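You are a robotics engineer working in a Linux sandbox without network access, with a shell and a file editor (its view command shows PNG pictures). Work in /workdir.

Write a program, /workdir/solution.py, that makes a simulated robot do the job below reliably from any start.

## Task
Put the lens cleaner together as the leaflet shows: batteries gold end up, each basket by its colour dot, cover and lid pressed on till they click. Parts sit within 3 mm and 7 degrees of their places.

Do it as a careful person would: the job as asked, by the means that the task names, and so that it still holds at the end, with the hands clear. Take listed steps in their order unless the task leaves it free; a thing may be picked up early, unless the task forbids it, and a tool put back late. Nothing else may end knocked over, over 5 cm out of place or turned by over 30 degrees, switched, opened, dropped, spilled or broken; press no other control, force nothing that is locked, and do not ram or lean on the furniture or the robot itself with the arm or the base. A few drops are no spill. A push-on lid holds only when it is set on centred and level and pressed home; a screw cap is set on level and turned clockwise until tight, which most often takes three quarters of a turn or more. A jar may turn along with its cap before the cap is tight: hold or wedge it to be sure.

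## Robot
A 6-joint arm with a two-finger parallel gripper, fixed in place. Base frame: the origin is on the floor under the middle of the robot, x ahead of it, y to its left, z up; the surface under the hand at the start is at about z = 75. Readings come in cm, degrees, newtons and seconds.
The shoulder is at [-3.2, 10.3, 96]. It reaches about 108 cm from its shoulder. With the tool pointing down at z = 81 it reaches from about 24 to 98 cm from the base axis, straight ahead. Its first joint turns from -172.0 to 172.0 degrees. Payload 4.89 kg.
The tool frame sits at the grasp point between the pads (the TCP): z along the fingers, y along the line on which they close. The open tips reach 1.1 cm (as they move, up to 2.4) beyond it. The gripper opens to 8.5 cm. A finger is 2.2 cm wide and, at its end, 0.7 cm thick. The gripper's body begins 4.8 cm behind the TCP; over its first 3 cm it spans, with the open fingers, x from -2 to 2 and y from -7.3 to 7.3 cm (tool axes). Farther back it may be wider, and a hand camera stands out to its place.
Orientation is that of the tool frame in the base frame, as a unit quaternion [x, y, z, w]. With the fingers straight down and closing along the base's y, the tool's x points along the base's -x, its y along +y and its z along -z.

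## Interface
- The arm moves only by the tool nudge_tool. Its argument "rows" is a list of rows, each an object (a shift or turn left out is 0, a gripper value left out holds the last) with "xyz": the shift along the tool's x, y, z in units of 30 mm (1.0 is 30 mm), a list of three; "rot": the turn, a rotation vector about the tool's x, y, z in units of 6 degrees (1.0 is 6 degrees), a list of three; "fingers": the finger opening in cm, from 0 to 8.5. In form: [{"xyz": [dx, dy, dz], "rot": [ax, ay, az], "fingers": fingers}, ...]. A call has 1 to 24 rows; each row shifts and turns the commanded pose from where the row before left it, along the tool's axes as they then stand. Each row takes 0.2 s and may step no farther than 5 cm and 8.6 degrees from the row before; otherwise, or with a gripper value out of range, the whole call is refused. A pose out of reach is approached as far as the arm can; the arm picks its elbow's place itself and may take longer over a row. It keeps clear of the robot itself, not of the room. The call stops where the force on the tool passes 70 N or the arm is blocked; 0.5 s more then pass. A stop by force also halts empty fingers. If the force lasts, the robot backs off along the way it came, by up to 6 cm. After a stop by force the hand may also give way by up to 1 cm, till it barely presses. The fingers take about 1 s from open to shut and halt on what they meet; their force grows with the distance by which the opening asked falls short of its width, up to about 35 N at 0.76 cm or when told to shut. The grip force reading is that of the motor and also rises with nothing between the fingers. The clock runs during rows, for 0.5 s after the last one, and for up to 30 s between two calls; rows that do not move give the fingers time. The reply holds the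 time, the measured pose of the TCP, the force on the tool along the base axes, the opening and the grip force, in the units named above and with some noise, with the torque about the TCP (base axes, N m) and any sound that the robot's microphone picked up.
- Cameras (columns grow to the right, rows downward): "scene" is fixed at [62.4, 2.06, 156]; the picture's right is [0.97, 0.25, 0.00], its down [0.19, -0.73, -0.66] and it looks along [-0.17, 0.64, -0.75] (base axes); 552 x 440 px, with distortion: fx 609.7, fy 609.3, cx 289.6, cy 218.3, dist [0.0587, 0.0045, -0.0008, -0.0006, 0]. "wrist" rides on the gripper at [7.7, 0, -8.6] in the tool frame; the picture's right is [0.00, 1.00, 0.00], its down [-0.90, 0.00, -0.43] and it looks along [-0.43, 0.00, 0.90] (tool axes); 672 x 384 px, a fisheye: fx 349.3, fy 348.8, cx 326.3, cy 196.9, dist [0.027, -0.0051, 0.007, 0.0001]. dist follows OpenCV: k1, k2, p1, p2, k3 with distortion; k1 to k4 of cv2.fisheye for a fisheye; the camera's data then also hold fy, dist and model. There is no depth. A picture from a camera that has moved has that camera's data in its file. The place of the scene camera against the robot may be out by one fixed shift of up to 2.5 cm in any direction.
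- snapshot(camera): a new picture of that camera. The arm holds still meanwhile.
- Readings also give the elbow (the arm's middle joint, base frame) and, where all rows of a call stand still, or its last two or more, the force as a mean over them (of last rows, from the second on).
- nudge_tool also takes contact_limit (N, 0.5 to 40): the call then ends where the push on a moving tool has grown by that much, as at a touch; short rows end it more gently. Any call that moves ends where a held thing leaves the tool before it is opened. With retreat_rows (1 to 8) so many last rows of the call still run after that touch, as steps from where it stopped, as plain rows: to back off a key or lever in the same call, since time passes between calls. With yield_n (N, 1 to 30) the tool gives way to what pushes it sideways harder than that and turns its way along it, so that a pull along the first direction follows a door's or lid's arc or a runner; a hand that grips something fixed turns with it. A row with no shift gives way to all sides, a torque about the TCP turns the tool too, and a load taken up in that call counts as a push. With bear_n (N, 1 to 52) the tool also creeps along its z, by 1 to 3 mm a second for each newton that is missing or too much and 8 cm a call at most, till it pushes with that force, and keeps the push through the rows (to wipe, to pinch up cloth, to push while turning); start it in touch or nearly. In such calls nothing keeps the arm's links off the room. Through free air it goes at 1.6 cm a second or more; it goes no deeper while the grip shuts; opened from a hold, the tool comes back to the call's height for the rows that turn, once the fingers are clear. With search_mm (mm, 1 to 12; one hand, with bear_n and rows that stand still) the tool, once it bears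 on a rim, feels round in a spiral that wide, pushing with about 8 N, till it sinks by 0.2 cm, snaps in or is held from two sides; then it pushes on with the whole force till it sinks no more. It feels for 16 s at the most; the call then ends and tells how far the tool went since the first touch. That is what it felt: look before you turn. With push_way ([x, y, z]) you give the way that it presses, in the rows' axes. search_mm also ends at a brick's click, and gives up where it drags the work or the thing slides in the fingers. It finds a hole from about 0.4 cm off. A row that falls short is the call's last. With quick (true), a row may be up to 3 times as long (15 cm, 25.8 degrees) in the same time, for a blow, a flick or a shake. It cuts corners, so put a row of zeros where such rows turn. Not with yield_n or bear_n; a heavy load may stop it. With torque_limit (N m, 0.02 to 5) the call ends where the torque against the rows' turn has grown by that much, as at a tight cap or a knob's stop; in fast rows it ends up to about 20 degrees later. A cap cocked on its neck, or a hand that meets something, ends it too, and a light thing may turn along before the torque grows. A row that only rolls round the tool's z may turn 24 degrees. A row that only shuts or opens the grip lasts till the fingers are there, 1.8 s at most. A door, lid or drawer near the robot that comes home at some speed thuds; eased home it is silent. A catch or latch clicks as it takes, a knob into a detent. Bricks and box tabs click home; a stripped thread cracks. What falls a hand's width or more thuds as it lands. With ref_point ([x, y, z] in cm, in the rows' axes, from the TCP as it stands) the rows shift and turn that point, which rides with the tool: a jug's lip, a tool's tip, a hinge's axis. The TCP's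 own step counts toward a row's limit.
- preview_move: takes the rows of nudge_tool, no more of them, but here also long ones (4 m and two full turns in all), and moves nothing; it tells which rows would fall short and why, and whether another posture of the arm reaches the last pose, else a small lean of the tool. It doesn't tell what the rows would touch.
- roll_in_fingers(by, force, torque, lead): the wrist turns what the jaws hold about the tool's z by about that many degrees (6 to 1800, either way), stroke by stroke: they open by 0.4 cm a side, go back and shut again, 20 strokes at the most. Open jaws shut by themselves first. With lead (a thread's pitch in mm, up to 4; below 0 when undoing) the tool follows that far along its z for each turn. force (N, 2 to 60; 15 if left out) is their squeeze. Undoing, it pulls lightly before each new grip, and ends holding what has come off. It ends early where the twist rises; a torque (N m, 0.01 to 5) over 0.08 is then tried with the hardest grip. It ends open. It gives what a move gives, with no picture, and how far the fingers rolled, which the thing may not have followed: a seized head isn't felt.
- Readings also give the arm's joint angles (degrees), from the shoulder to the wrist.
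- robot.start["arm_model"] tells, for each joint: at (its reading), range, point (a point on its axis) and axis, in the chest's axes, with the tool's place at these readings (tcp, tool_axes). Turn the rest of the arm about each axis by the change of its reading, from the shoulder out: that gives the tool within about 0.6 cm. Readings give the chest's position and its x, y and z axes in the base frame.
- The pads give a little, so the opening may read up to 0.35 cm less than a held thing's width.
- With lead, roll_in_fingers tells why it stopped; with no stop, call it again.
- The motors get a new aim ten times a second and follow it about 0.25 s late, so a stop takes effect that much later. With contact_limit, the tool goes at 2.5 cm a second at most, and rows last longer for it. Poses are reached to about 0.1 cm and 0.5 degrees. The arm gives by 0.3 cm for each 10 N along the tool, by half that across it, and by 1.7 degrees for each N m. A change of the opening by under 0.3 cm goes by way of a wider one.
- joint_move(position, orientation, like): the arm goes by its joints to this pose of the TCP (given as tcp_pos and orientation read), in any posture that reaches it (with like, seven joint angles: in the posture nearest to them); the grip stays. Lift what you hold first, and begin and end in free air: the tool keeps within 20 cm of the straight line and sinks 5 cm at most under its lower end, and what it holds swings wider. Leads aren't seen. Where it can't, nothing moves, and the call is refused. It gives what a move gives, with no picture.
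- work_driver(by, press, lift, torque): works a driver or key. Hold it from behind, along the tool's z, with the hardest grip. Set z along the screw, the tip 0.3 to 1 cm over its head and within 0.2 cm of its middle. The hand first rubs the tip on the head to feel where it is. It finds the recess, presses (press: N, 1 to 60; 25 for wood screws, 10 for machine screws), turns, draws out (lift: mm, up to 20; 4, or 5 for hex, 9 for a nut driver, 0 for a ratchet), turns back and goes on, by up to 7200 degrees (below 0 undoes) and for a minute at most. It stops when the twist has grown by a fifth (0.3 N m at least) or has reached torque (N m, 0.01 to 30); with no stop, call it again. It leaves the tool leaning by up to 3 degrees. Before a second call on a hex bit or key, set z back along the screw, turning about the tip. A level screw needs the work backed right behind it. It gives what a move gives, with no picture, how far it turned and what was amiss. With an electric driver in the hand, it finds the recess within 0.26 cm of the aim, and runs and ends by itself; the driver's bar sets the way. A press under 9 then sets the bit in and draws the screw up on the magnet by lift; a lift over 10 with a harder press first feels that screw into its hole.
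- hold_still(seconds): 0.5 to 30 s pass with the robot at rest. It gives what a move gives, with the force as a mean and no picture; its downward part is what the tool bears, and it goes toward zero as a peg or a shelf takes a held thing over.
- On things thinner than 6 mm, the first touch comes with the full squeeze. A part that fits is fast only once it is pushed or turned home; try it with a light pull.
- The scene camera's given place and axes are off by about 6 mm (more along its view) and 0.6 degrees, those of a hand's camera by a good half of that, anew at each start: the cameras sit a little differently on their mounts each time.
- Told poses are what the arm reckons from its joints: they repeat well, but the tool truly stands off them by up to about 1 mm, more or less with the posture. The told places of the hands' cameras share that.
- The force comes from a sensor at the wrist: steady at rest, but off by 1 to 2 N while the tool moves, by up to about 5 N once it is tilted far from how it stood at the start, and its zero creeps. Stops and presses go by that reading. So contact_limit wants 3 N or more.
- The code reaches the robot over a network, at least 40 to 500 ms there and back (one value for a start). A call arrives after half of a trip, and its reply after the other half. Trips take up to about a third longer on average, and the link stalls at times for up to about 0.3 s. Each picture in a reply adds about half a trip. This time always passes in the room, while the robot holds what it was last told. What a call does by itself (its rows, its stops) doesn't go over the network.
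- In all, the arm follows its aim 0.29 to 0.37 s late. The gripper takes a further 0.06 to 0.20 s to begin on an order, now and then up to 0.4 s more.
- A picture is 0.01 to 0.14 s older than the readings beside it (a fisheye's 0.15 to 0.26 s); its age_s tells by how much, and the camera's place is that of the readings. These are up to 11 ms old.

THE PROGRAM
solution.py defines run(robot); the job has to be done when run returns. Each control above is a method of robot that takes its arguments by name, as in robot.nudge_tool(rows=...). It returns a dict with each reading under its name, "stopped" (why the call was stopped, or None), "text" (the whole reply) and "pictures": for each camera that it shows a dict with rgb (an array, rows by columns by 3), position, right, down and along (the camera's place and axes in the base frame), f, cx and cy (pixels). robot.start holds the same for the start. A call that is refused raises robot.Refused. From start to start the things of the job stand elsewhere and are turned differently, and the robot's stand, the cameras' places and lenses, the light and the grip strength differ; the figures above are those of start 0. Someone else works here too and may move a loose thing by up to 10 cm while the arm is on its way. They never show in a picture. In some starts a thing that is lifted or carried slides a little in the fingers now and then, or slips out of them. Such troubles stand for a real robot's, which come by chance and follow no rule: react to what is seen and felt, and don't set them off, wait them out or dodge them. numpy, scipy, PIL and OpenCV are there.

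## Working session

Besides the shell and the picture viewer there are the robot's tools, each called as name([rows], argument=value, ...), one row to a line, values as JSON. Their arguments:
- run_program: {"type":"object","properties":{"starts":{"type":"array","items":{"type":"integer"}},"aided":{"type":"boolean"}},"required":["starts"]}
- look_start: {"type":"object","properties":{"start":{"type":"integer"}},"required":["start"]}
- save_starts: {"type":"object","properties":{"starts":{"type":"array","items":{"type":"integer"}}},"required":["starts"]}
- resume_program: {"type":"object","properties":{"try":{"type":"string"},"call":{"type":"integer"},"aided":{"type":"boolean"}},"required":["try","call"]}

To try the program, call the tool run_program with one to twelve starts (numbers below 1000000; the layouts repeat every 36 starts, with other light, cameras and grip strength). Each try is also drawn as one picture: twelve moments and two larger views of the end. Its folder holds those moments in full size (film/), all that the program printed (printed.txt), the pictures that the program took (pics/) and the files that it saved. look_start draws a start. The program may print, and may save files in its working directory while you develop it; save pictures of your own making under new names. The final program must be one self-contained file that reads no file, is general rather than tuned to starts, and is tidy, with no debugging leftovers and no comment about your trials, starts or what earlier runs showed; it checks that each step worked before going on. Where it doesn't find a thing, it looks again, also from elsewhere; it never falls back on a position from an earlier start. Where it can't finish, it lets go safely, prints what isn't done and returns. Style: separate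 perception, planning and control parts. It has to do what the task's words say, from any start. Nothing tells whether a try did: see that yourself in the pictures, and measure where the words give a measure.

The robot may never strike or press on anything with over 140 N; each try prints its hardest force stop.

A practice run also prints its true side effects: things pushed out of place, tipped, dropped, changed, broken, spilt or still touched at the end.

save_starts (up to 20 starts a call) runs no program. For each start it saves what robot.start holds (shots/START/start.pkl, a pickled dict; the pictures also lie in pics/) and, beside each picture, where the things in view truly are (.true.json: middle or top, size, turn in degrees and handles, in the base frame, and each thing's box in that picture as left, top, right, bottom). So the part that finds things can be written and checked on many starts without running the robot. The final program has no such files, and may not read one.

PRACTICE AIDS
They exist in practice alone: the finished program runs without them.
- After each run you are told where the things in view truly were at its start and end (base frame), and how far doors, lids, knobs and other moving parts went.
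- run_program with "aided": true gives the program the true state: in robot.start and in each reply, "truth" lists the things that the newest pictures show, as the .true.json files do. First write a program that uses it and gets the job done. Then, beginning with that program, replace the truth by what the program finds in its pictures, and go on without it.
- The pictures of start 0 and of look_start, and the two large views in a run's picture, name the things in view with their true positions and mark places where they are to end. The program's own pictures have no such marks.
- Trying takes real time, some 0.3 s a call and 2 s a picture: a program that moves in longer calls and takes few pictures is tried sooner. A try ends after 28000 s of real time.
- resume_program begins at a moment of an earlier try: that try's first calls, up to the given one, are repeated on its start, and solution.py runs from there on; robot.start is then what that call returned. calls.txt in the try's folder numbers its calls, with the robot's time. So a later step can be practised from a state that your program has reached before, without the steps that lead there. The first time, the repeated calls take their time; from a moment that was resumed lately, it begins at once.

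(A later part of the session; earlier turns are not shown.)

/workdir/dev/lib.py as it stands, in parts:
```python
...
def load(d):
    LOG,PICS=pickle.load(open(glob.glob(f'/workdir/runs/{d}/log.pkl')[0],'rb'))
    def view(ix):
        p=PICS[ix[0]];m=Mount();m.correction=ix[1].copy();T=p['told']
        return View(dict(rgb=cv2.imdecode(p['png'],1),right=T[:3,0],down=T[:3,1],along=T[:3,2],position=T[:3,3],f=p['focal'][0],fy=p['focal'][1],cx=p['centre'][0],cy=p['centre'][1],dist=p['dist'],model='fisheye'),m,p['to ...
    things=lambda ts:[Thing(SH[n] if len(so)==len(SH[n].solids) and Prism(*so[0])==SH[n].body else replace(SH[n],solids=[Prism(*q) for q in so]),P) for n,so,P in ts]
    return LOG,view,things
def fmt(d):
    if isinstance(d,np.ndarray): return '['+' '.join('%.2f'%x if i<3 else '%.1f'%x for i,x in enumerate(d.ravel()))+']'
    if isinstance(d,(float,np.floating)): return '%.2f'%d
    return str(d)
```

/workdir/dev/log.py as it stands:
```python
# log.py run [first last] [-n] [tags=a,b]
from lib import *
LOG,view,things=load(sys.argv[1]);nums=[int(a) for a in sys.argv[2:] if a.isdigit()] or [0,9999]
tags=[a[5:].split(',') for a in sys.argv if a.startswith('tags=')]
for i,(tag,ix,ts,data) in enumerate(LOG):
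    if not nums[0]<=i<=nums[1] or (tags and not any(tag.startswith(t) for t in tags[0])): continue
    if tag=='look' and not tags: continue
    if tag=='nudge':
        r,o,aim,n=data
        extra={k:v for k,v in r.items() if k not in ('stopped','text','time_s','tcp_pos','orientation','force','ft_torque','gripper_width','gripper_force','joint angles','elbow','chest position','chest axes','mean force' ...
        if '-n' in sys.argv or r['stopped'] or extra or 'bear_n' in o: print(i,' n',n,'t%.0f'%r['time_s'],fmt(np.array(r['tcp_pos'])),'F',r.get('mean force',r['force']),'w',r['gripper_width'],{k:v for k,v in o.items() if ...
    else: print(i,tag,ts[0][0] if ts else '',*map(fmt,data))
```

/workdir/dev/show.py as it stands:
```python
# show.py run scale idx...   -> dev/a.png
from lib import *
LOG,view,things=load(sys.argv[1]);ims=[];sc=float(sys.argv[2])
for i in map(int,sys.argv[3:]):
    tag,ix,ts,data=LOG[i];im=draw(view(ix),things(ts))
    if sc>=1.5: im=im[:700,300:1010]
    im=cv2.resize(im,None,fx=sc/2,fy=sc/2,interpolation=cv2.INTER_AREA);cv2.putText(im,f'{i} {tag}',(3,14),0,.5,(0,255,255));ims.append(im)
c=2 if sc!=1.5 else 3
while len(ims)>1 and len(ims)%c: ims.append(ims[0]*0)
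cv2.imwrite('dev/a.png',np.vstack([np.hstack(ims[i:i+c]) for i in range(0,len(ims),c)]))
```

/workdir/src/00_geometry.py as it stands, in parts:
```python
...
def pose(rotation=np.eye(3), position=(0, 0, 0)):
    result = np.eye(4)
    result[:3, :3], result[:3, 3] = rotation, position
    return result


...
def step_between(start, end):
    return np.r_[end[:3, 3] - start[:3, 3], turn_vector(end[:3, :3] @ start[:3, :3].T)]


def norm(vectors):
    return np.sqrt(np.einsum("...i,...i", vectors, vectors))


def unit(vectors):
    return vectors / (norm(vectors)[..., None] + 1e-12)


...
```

```bash
cd /workdir; python dev/log.py 007_start33 | cut -c1-260
```

```text
13 survey housing []
16 confirm battery [-0.06 -0.01 -0.01 0.0 -0.1 -0.0] (0.73, 0.79, 1.0, 50)
17 plan  battery True 0.71 1.40 0.08 0.00
22 gripped battery [-0.04 -0.02 0.01 -0.1 -0.3 -0.0] (0.73, 0.81, 1.0, 37)
26 held0 battery [-0.00 0.00 -0.00 -0.0 -0.0 0.0] (0.66, 0.73, 1.0, 37)
27 confirm housing [0.01 0.00 -0.04 0.1 -0.1 -0.1] (0.81, 0.83, 1.0, 140)
29 aligned  [-0.06 0.06 3.96 0.0 -0.0 0.1]
31 held0 battery [-0.00 0.00 -0.00 -0.0 -0.0 0.0] (0.69, 0.77, 1.0, 37)
32 confirm housing [0.03 -0.00 -0.02 0.1 -0.1 -0.0] (0.8, 0.82, 1.0, 143)
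34 aligned  [0.12 -0.04 3.70 -0.1 0.1 0.1]
36 lowered  [-0.08 0.09 0.27 -0.2 0.0 -0.4]
40 seated housing [0.00 -0.00 -0.01 0.0 0.0 0.0] (0.08, 0.64, 0.0, 19)
43 confirm battery [-0.06 0.00 -0.00 0.1 -0.1 0.2] (0.73, 0.79, 1.0, 50)
44 plan  battery True 1.38 1.40 0.09 0.27
49 gripped battery [-0.01 -0.05 0.00 0.2 -0.4 -0.0] (0.67, 0.75, 1.0, 38)
53 held0 battery [-0.00 0.00 -0.00 0.0 -0.0 0.0] (0.65, 0.72, 0.89, 38)
54 confirm housing [-0.06 0.07 0.00 0.1 -0.1 -0.3] (0.84, 0.85, 0.98, 239)
56 aligned  [0.02 -0.04 4.04 0.1 0.2 0.2]
58 held0 battery [-0.00 0.00 -0.00 0.0 -0.0 0.0] (0.64, 0.7, 0.89, 38)
59 confirm housing [0.00 0.01 0.01 0.1 -0.1 -0.1] (0.87, 0.88, 0.98, 235)
61 aligned  [-0.03 0.04 3.61 0.1 -0.1 -0.3]
63 lowered  [-0.03 0.03 0.44 0.0 0.2 0.1]
67 seated housing [0.00 0.00 0.03 -0.0 0.0 0.0] (0.09, 0.71, 0.0, 18)
70 confirm battery cover [-0.04 0.03 -0.03 0.1 0.1 -0.4] (0.69, 0.73, 1.0, 69)
71 plan  battery cover True 0.58 4.70 11.36 7.48
76 gripped battery cover [-0.07 -0.00 0.03 -0.2 -0.5 0.3] (0.62, 0.71, 0.79, 51)
80 held0 battery cover [0.00 0.00 0.00 -0.0 -0.0 0.0] (0.8, 0.87, 0.98, 51)
81 confirm housing [0.02 -0.01 -0.01 -0.1 0.1 -0.0] (0.85, 0.88, 1.0, 132)
83 aligned  [0.02 -0.06 3.41 0.1 0.0 -0.1]
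85 held0 battery cover [0.00 0.00 0.00 -0.0 -0.0 -0.0] (0.79, 0.85, 0.98, 51)
86 confirm housing [0.00 -0.01 0.01 -0.0 0.0 -0.0] (0.86, 0.89, 1.0, 137)
88 aligned  [-0.02 0.07 3.13 0.1 -0.0 -0.0]
89  n 20 t112 [47.05 47.08 81.84] F [0.8, 0.5, -0.2] w 4.67 {'contact_limit': 6.0} stopped in row 19: the force on the tool changed by as much as was asked; the commanded pose now lies on the r {'heard': 'snap', 'stopped in row 19': "the force on the tool chan
90 lowered  [-0.03 0.05 0.05 -0.7 -0.0 0.0]
91  n 8 t114 [47.06 47.08 81.83] F [-4.12, -3.19, 21.82] w 4.67 {'bear_n': 25}  
92 pressed  [-0.02 0.05 0.04 -0.7 0.1 0.0]
96 seated housing [-0.00 -0.00 0.00 -0.0 -0.0 -0.0] (0.86, 0.91, 1.0, 69)
99 confirm rinsing tank [-0.01 0.05 -0.05 -0.0 0.0 -0.1] (0.78, 0.81, 1.0, 139)
100 plan  rinsing tank True 0.56 3.60 0.01 0.38
105 gripped rinsing tank [0.01 -0.01 0.02 0.1 -0.2 -0.1] (0.69, 0.72, 1.0, 120)
109 held0 rinsing tank [0.00 -0.00 0.00 0.0 -0.0 0.0] (0.65, 0.67, 1.0, 120)
110 confirm housing [-0.01 0.03 0.04 -0.1 -0.0 -0.0] (0.78, 0.85, 0.8, 109)
112 aligned  [-0.06 -0.04 1.38 -0.1 -0.1 -0.1]
114 held0 rinsing tank [0.00 -0.00 0.00 0.0 -0.0 0.0] (0.67, 0.7, 1.0, 120)
115 confirm housing [-0.02 -0.02 -0.03 0.0 -0.0 0.0] (0.79, 0.86, 0.8, 109)
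117 aligned  [0.05 -0.01 1.10 -0.2 -0.1 -0.1]
118  n 10 t140 [52.11 49.63 80.66] F [-0.42, -0.09, 6.01] w 3.6 {'contact_limit': 6.0} stopped in row 10: the force on the tool changed by as much as was asked; the commanded pose now lies on the r {'stopped in row 10': "the force on the tool changed by as muc
119 lowered  [0.01 -0.02 -0.02 0.3 0.1 -0.1]
123 seated housing [-0.00 -0.00 -0.05 0.0 0.0 -0.0] (0.79, 0.83, 1.0, 79)
126 confirm blue basket [-0.04 0.01 -0.00 0.1 -0.1 -0.0] (0.85, 0.89, 1.0, 83)
127 plan  blue basket True 1.86 2.48 0.15 0.38
132 gripped blue basket [0.00 -0.02 0.01 0.1 -0.6 -0.0] (0.78, 0.83, 1.0, 67)
136 held0 blue basket [0.00 -0.00 0.00 0.0 -0.0 0.0] (0.74, 0.78, 0.97, 67)
137 confirm housing [0.00 0.02 -0.02 -0.0 0.1 -0.0] (0.86, 0.88, 0.92, 146)
139 aligned  [-0.01 0.03 2.64 -0.2 -0.4 -0.1]
141 held0 blue basket [-0.00 0.00 0.00 0.0 -0.0 0.0] (0.7, 0.74, 1.0, 67)
142 confirm housing [-0.01 0.01 0.02 0.0 0.0 -0.1] (0.84, 0.86, 0.9, 142)
144 aligned  [-0.00 -0.01 2.48 0.1 0.3 -0.2]
146 lowered  [-0.00 -0.03 0.82 -0.3 0.1 0.4]
150 seated housing [-0.00 0.00 0.18 -0.0 -0.0 0.0] (0.61, 0.68, 1.0, 32)
153 confirm red basket [-0.02 -0.01 -0.00 0.1 -0.1 0.7] (0.75, 0.79, 1.0, 83)
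154 plan  red basket True 1.86 2.48 0.15 0.29
159 gripped red basket [-0.02 -0.02 -0.00 0.2 -0.6 -0.0] (0.79, 0.84, 1.0, 67)
163 held0 red basket [-0.00 0.00 -0.00 0.0 -0.0 0.0] (0.71, 0.75, 1.0, 67)
164 confirm housing [-0.02 -0.02 0.00 0.0 0.1 -0.0] (0.82, 0.84, 0.88, 152)
166 aligned  [-0.00 -0.02 2.67 0.3 0.0 0.1]
168 held0 red basket [-0.00 0.00 -0.00 0.0 -0.0 0.0] (0.72, 0.76, 1.0, 67)
169 confirm housing [0.01 -0.01 0.01 -0.0 0.1 0.0] (0.81, 0.83, 0.88, 147)
171 aligned  [-0.07 -0.00 2.39 0.2 -0.0 0.0]
173 lowered  [0.06 0.08 0.90 -0.4 0.3 -0.1]
177 seated housing [-0.00 0.00 0.23 -0.0 -0.0 0.1] (0.51, 0.71, 0.66, 32)
180 confirm tank lid [0.01 0.03 -0.06 -0.1 0.1 -0.5] (0.87, 0.91, 0.99, 89)
181 plan  tank lid True 1.23 4.10 0.15 0.20
186 gripped tank lid [0.01 -0.01 -0.01 0.0 -0.4 0.1] (0.82, 0.87, 1.0, 70)
190 held0 tank lid [-0.00 -0.00 -0.00 -0.0 0.0 -0.0] (0.79, 0.84, 1.0, 70)
191 confirm housing [0.03 0.01 0.00 -0.1 0.1 0.0] (0.77, 0.8, 1.0, 106)
193 aligned  [0.03 -0.05 1.88 0.2 -0.2 -0.1]
195 held0 tank lid [-0.00 -0.00 -0.00 0.0 0.0 0.0] (0.79, 0.83, 1.0, 70)
196 confirm housing [-0.03 -0.02 -0.01 -0.0 -0.0 0.0] (0.76, 0.79, 1.0, 108)
198 aligned  [0.04 0.05 1.57 0.2 0.4 -0.1]
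199  n 12 t224 [52.08 49.66 81.90] F [0.3, 0.4, -0.6] w 4.08 {'contact_limit': 6.0} stopped in row 9: the force on the tool changed by as much as was asked; the commanded pose now lies on the ro {'heard': 'snap', 'stopped in row 9': "the force on the tool chan
200 lowered  [-0.01 0.01 0.58 -0.1 0.0 -0.1]
201  n 6 t242 [51.75 49.46 81.50] F [1.61, 1.11, 7.46] w 4.08 {'bear_n': 10, 'search_mm': 3}  {'the tool went since the first touch': [-0.32, -0.21, 0.01]}
202 searched  [-0.34 -0.19 0.18 -0.3 -0.3 -1.1]
203  n 8 t244 [51.76 49.47 81.48] F [2.74, -8.43, 22.99] w 4.08 {'bear_n': 25}  
204 pressed  [-0.33 -0.18 0.16 -0.1 -0.2 -0.5]
208 seated housing [-0.00 0.00 0.06 -0.0 -0.0 0.1] (0.85, 0.88, 1.0, 87)
```

View /workdir/runs/007_start33/film.png

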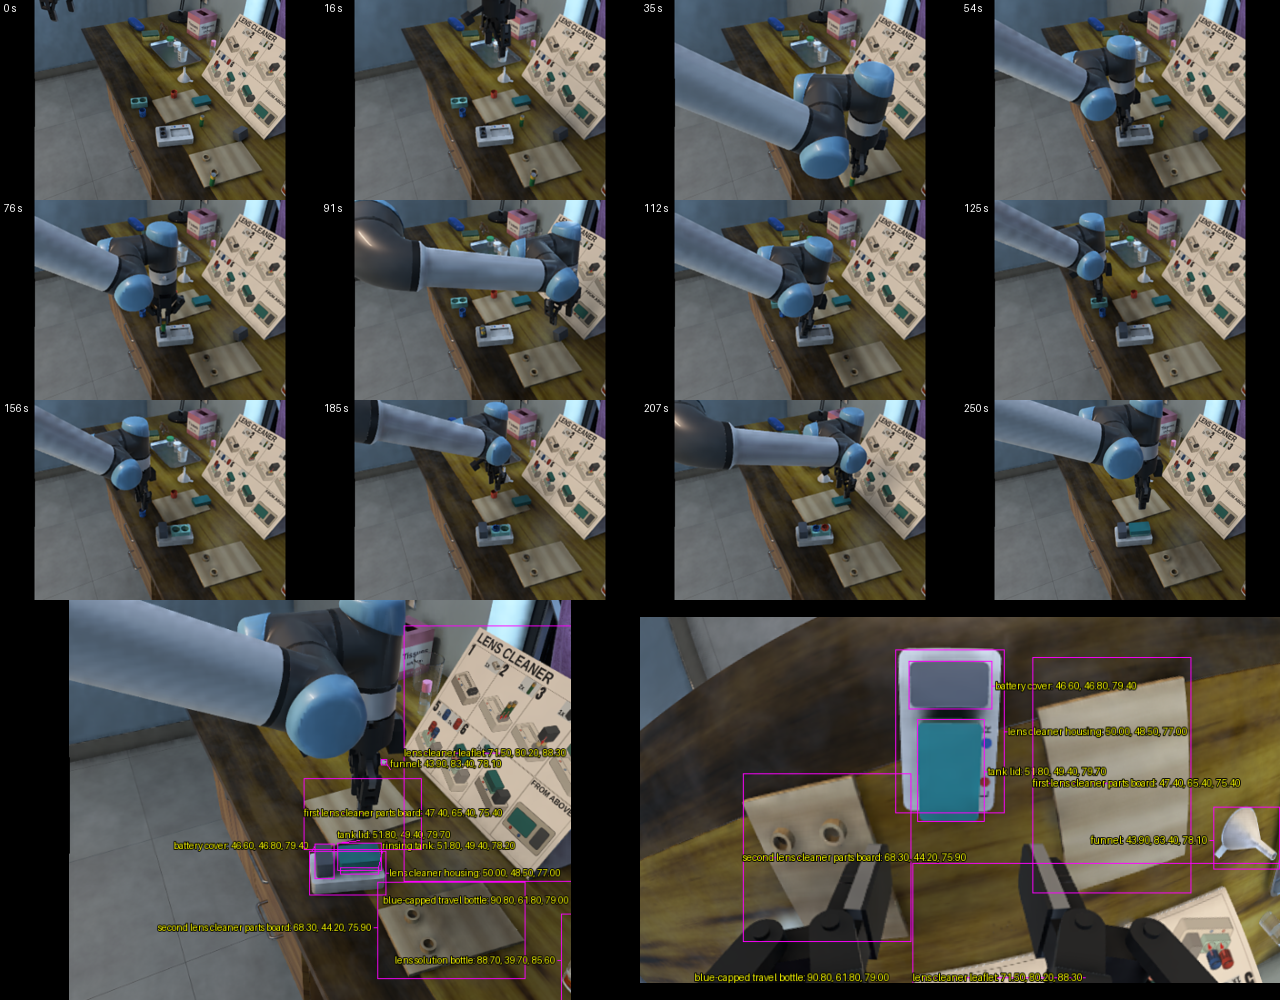

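```bash
cd /workdir; ls runs/007_start33 runs/007_start33/pics | head -14; cat > dev/t7.py <<'E'
from lib import *
import json
LOG,view,things=load('007_start33')
for i in (89,199,201): print(LOG[i][3][0]['text'][:900],'\n')
print(np.array([l[3][0] for l in LOG if l[0]=='look']).std(0))
for i in (19,20,37,197): r=LOG[i][3][0];print(r['gripper_width'],r['gripper_force'],r['force'],r['tcp_pos'])
last={}
for f in sorted(glob.glob('runs/007_start33/pics/*.true.json')):
    for t in json.load(open(f))['things']:
        if norm(np.array(t['centre'][:2])-[50.3,48.6])<6:
            k=(t['name'],tuple(t['centre']),t['tilt'])
            if k not in last: last[k]=1;print(f[-19:-10],k,t['foot_top_z'])
E
python dev/t7.py; python dev/show.py 007_start33 1.5 31 32 40 86 142 177
```

```text
runs/007_start33:
calls.txt
film
film.png
log.pkl
pics
printed.txt
solution.py

runs/007_start33/pics:
000_scene.json
000_scene.png
000_wrist.json
000_wrist.png
time_s: 112.2
tcp_pos: [47.05, 47.08, 81.84]
orientation: [-0.235, 0.969, -0.024, -0.071]
force: [0.8, 0.5, -0.2]
ft_torque: [-0.05, 0.03, -0.01]
gripper_width: 4.67
gripper_force: 43.0
joint angles: [36.3, 33.9, 0.0, 93.9, 119.2, 89.3, 8.9]
elbow: [24.69, 14.59, 131.3]
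joints allow a turn about the tool's z of: [160.0, -180.0]
chest position: [0.0, -0.01, 95.99]
chest axes: [[1.0, 0.0, 0.0], [0.0, 1.0, 0.0], [0.0, 0.0, 1.0]]
heard: snap
stopped in row 19: the force on the tool changed by as much as was asked; the commanded pose now lies on the row's line, as far along as the tool got 

time_s: 224.2
tcp_pos: [52.08, 49.66, 81.9]
orientation: [-0.234, 0.972, -0.001, -0.003]
force: [0.3, 0.4, -0.6]
ft_torque: [-0.06, 0.05, -0.02]
gripper_width: 4.08
gripper_force: 42.6
joint angles: [35.7, 36.8, 0.0, 90.7, 127.1, 90.0, 8.6]
elbow: [26.29, 15.4, 129.99]
joints allow a turn about the tool's z of: [160.0, -180.0]
chest position: [0.0, -0.01, 95.99]
chest axes: [[1.0, 0.0, 0.0], [0.0, 1.0, 0.0], [0.0, 0.0, 1.0]]
heard: snap
stopped in row 9: the force on the tool changed by as much as was asked; the commanded pose now lies on the row's line, as far along as the tool got 

time_s: 241.7
tcp_pos: [51.75, 49.46, 81.5]
orientation: [-0.226, 0.974, -0.004, -0.001]
force: [6.0, -6.2, 8.4]
mean force: [1.61, 1.11, 7.46]
ft_torque: [-0.16, 0.04, 0.23]
gripper_width: 4.08
gripper_force: 42.4
joint angles: [35.9, 36.8, 0.0, 91.6, 128.0, 90.3, 9.7]
elbow: [26.2, 15.51, 130.0]
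joints allow a turn about the tool's z of: [160.0, -180.0]
the tool went since the first touch: [-0.32, -0.21, 0.01]
chest position: [0.0, -0.03, 95.99]
chest axes: [[1.0, 0.0, 0.0], [0.0, 1.0, 0.0003], [0.0, -0.0003, 1.0]] 

[0.02  0.025 0.015 0.045 0.054 0.048]
3.44 0.0 [0.0, 0.3, 0.4] [66.2, 35.11, 81.83]
1.41 44.1 [0.0, 0.4, 0.2] [66.2, 35.11, 81.85]
2.37 0.0 [0.1, -0.2, 0.0] [46.38, 47.84, 81.82]
4.08 42.8 [0.4, 0.1, 0.2] [52.13, 49.7, 82.89]
```

View /workdir/dev/a.png

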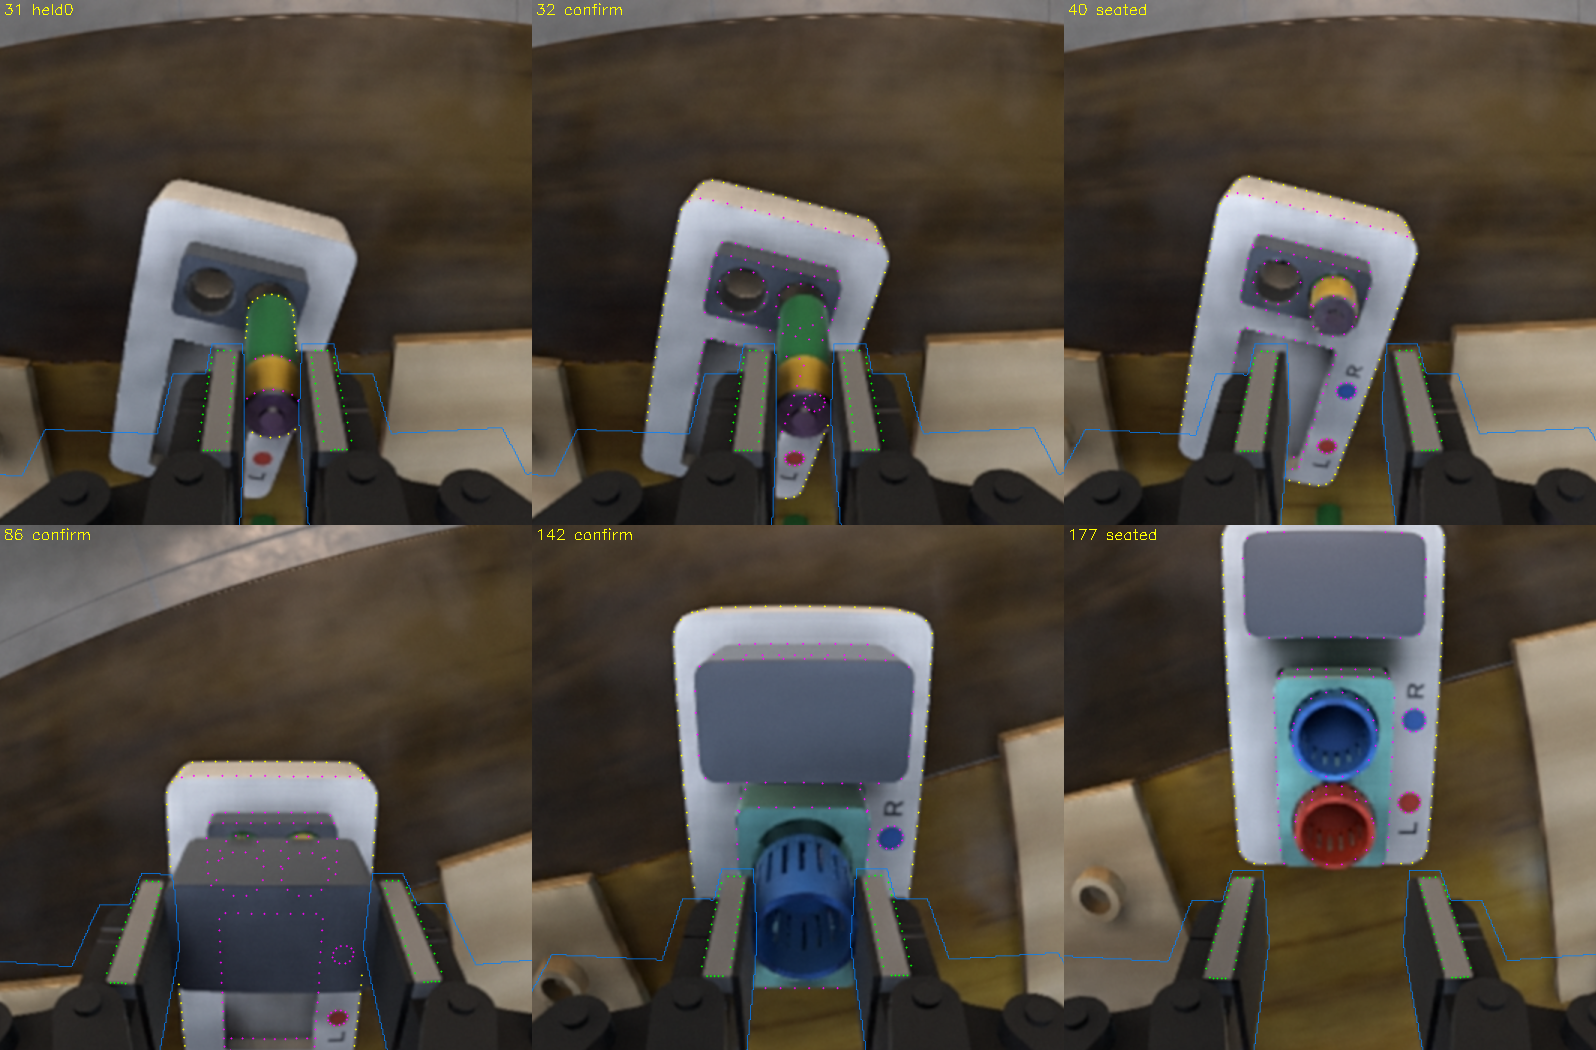

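```bash
cd /workdir; cat > dev/t7.py <<'E'
from lib import *
LOG,view,things=load('007_start33')
E=[]
for i,l in enumerate(LOG):
    if l[0]=='nudge':
        r,o,aim,n=l[3];T=pose(Rotation.from_quat(r['orientation']).as_matrix(),r['tcp_pos']);e=step_between(aim,T)
        o_=unit((T[:3,3]-[6,0,0])*[1,1,0]);e[:2]=e[:3]@o_,e[:3]@np.cross(Z,o_)
        if not r['stopped'] and 'bear_n' not in o:E.append(e)
        if 14<=i<=66: d=aim[:3,3]-pa;print(i,n,'move',fmt(np.array([d@o_,d@np.cross(Z,o_),d[2]])),'err',fmt(e))
        pa=aim[:3,3]
E=np.array(E);print(E.mean(0),E.std(0),[np.corrcoef(E[1:,k],E[:-1,k])[0,1].round(2) for k in range(6)])
E
python dev/t7.py
```

```text
14 9 move [0.22 -10.94 -18.69] err [0.00 0.00 0.07 -0.0 0.1 -0.2]
18 9 move [-0.06 0.03 -1.01] err [-0.03 -0.03 0.03 -0.0 0.2 -0.1]
19 10 move [0.03 0.02 -3.53] err [-0.07 -0.07 0.06 0.1 -0.0 -0.3]
20 3 move [0.00 0.00 0.00] err [-0.07 -0.07 0.08 0.1 -0.0 -0.3]
23 5 move [0.00 0.00 3.00] err [-0.07 -0.06 0.05 0.1 -0.0 -0.3]
24 10 move [-3.24 23.15 1.76] err [-0.08 -0.03 0.07 0.1 -0.1 -0.0]
28 3 move [0.07 0.03 -1.00] err [-0.08 0.05 0.03 0.1 -0.1 0.1]
33 3 move [0.00 -0.06 -0.30] err [-0.02 -0.07 0.03 0.1 -0.1 0.2]
35 20 move [-0.05 0.12 -3.40] err [-0.00 0.05 0.01 -0.1 -0.1 -0.3]
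37 3 move [0.00 0.00 0.00] err [0.00 0.06 0.01 -0.1 -0.1 -0.3]
38 6 move [-0.00 0.01 4.50] err [-0.05 0.04 0.08 -0.1 -0.1 -0.3]
41 9 move [14.84 -1.81 -0.77] err [0.03 0.04 0.02 -0.2 0.2 -0.0]
45 9 move [-0.05 0.05 -1.00] err [-0.01 0.04 0.10 -0.3 0.2 -0.3]
46 10 move [0.01 -0.04 -3.60] err [0.00 0.06 0.06 0.0 0.2 0.0]
47 3 move [0.00 0.00 0.00] err [0.01 0.07 0.07 0.0 0.2 0.0]
50 5 move [0.00 0.00 3.00] err [-0.02 0.06 0.03 0.0 0.2 0.0]
51 21 move [-15.45 -0.22 2.41] err [0.01 0.12 0.09 -0.3 -0.2 -0.1]
55 3 move [-0.09 0.01 -1.00] err [-0.01 0.08 0.13 -0.1 0.1 0.1]
60 3 move [0.03 0.04 -0.34] err [-0.00 0.13 0.04 -0.0 -0.1 -0.2]
62 19 move [-0.01 -0.05 -3.31] err [-0.00 0.17 0.19 0.0 0.1 -0.1]
64 3 move [0.00 0.00 0.00] err [-0.00 0.17 0.19 0.0 0.1 -0.1]
65 6 move [-0.06 -0.01 4.50] err [0.06 0.18 0.16 0.0 0.1 -0.1]
[ 0.002  0.04  -0.148 -0.042  0.047 -0.064] [0.045 0.056 0.369 0.172 0.148 0.157] [np.float64(0.66), np.float64(0.63), np.float64(0.83), np.float64(0.66), np.float64(0.5), np.float64(0.31)]
```

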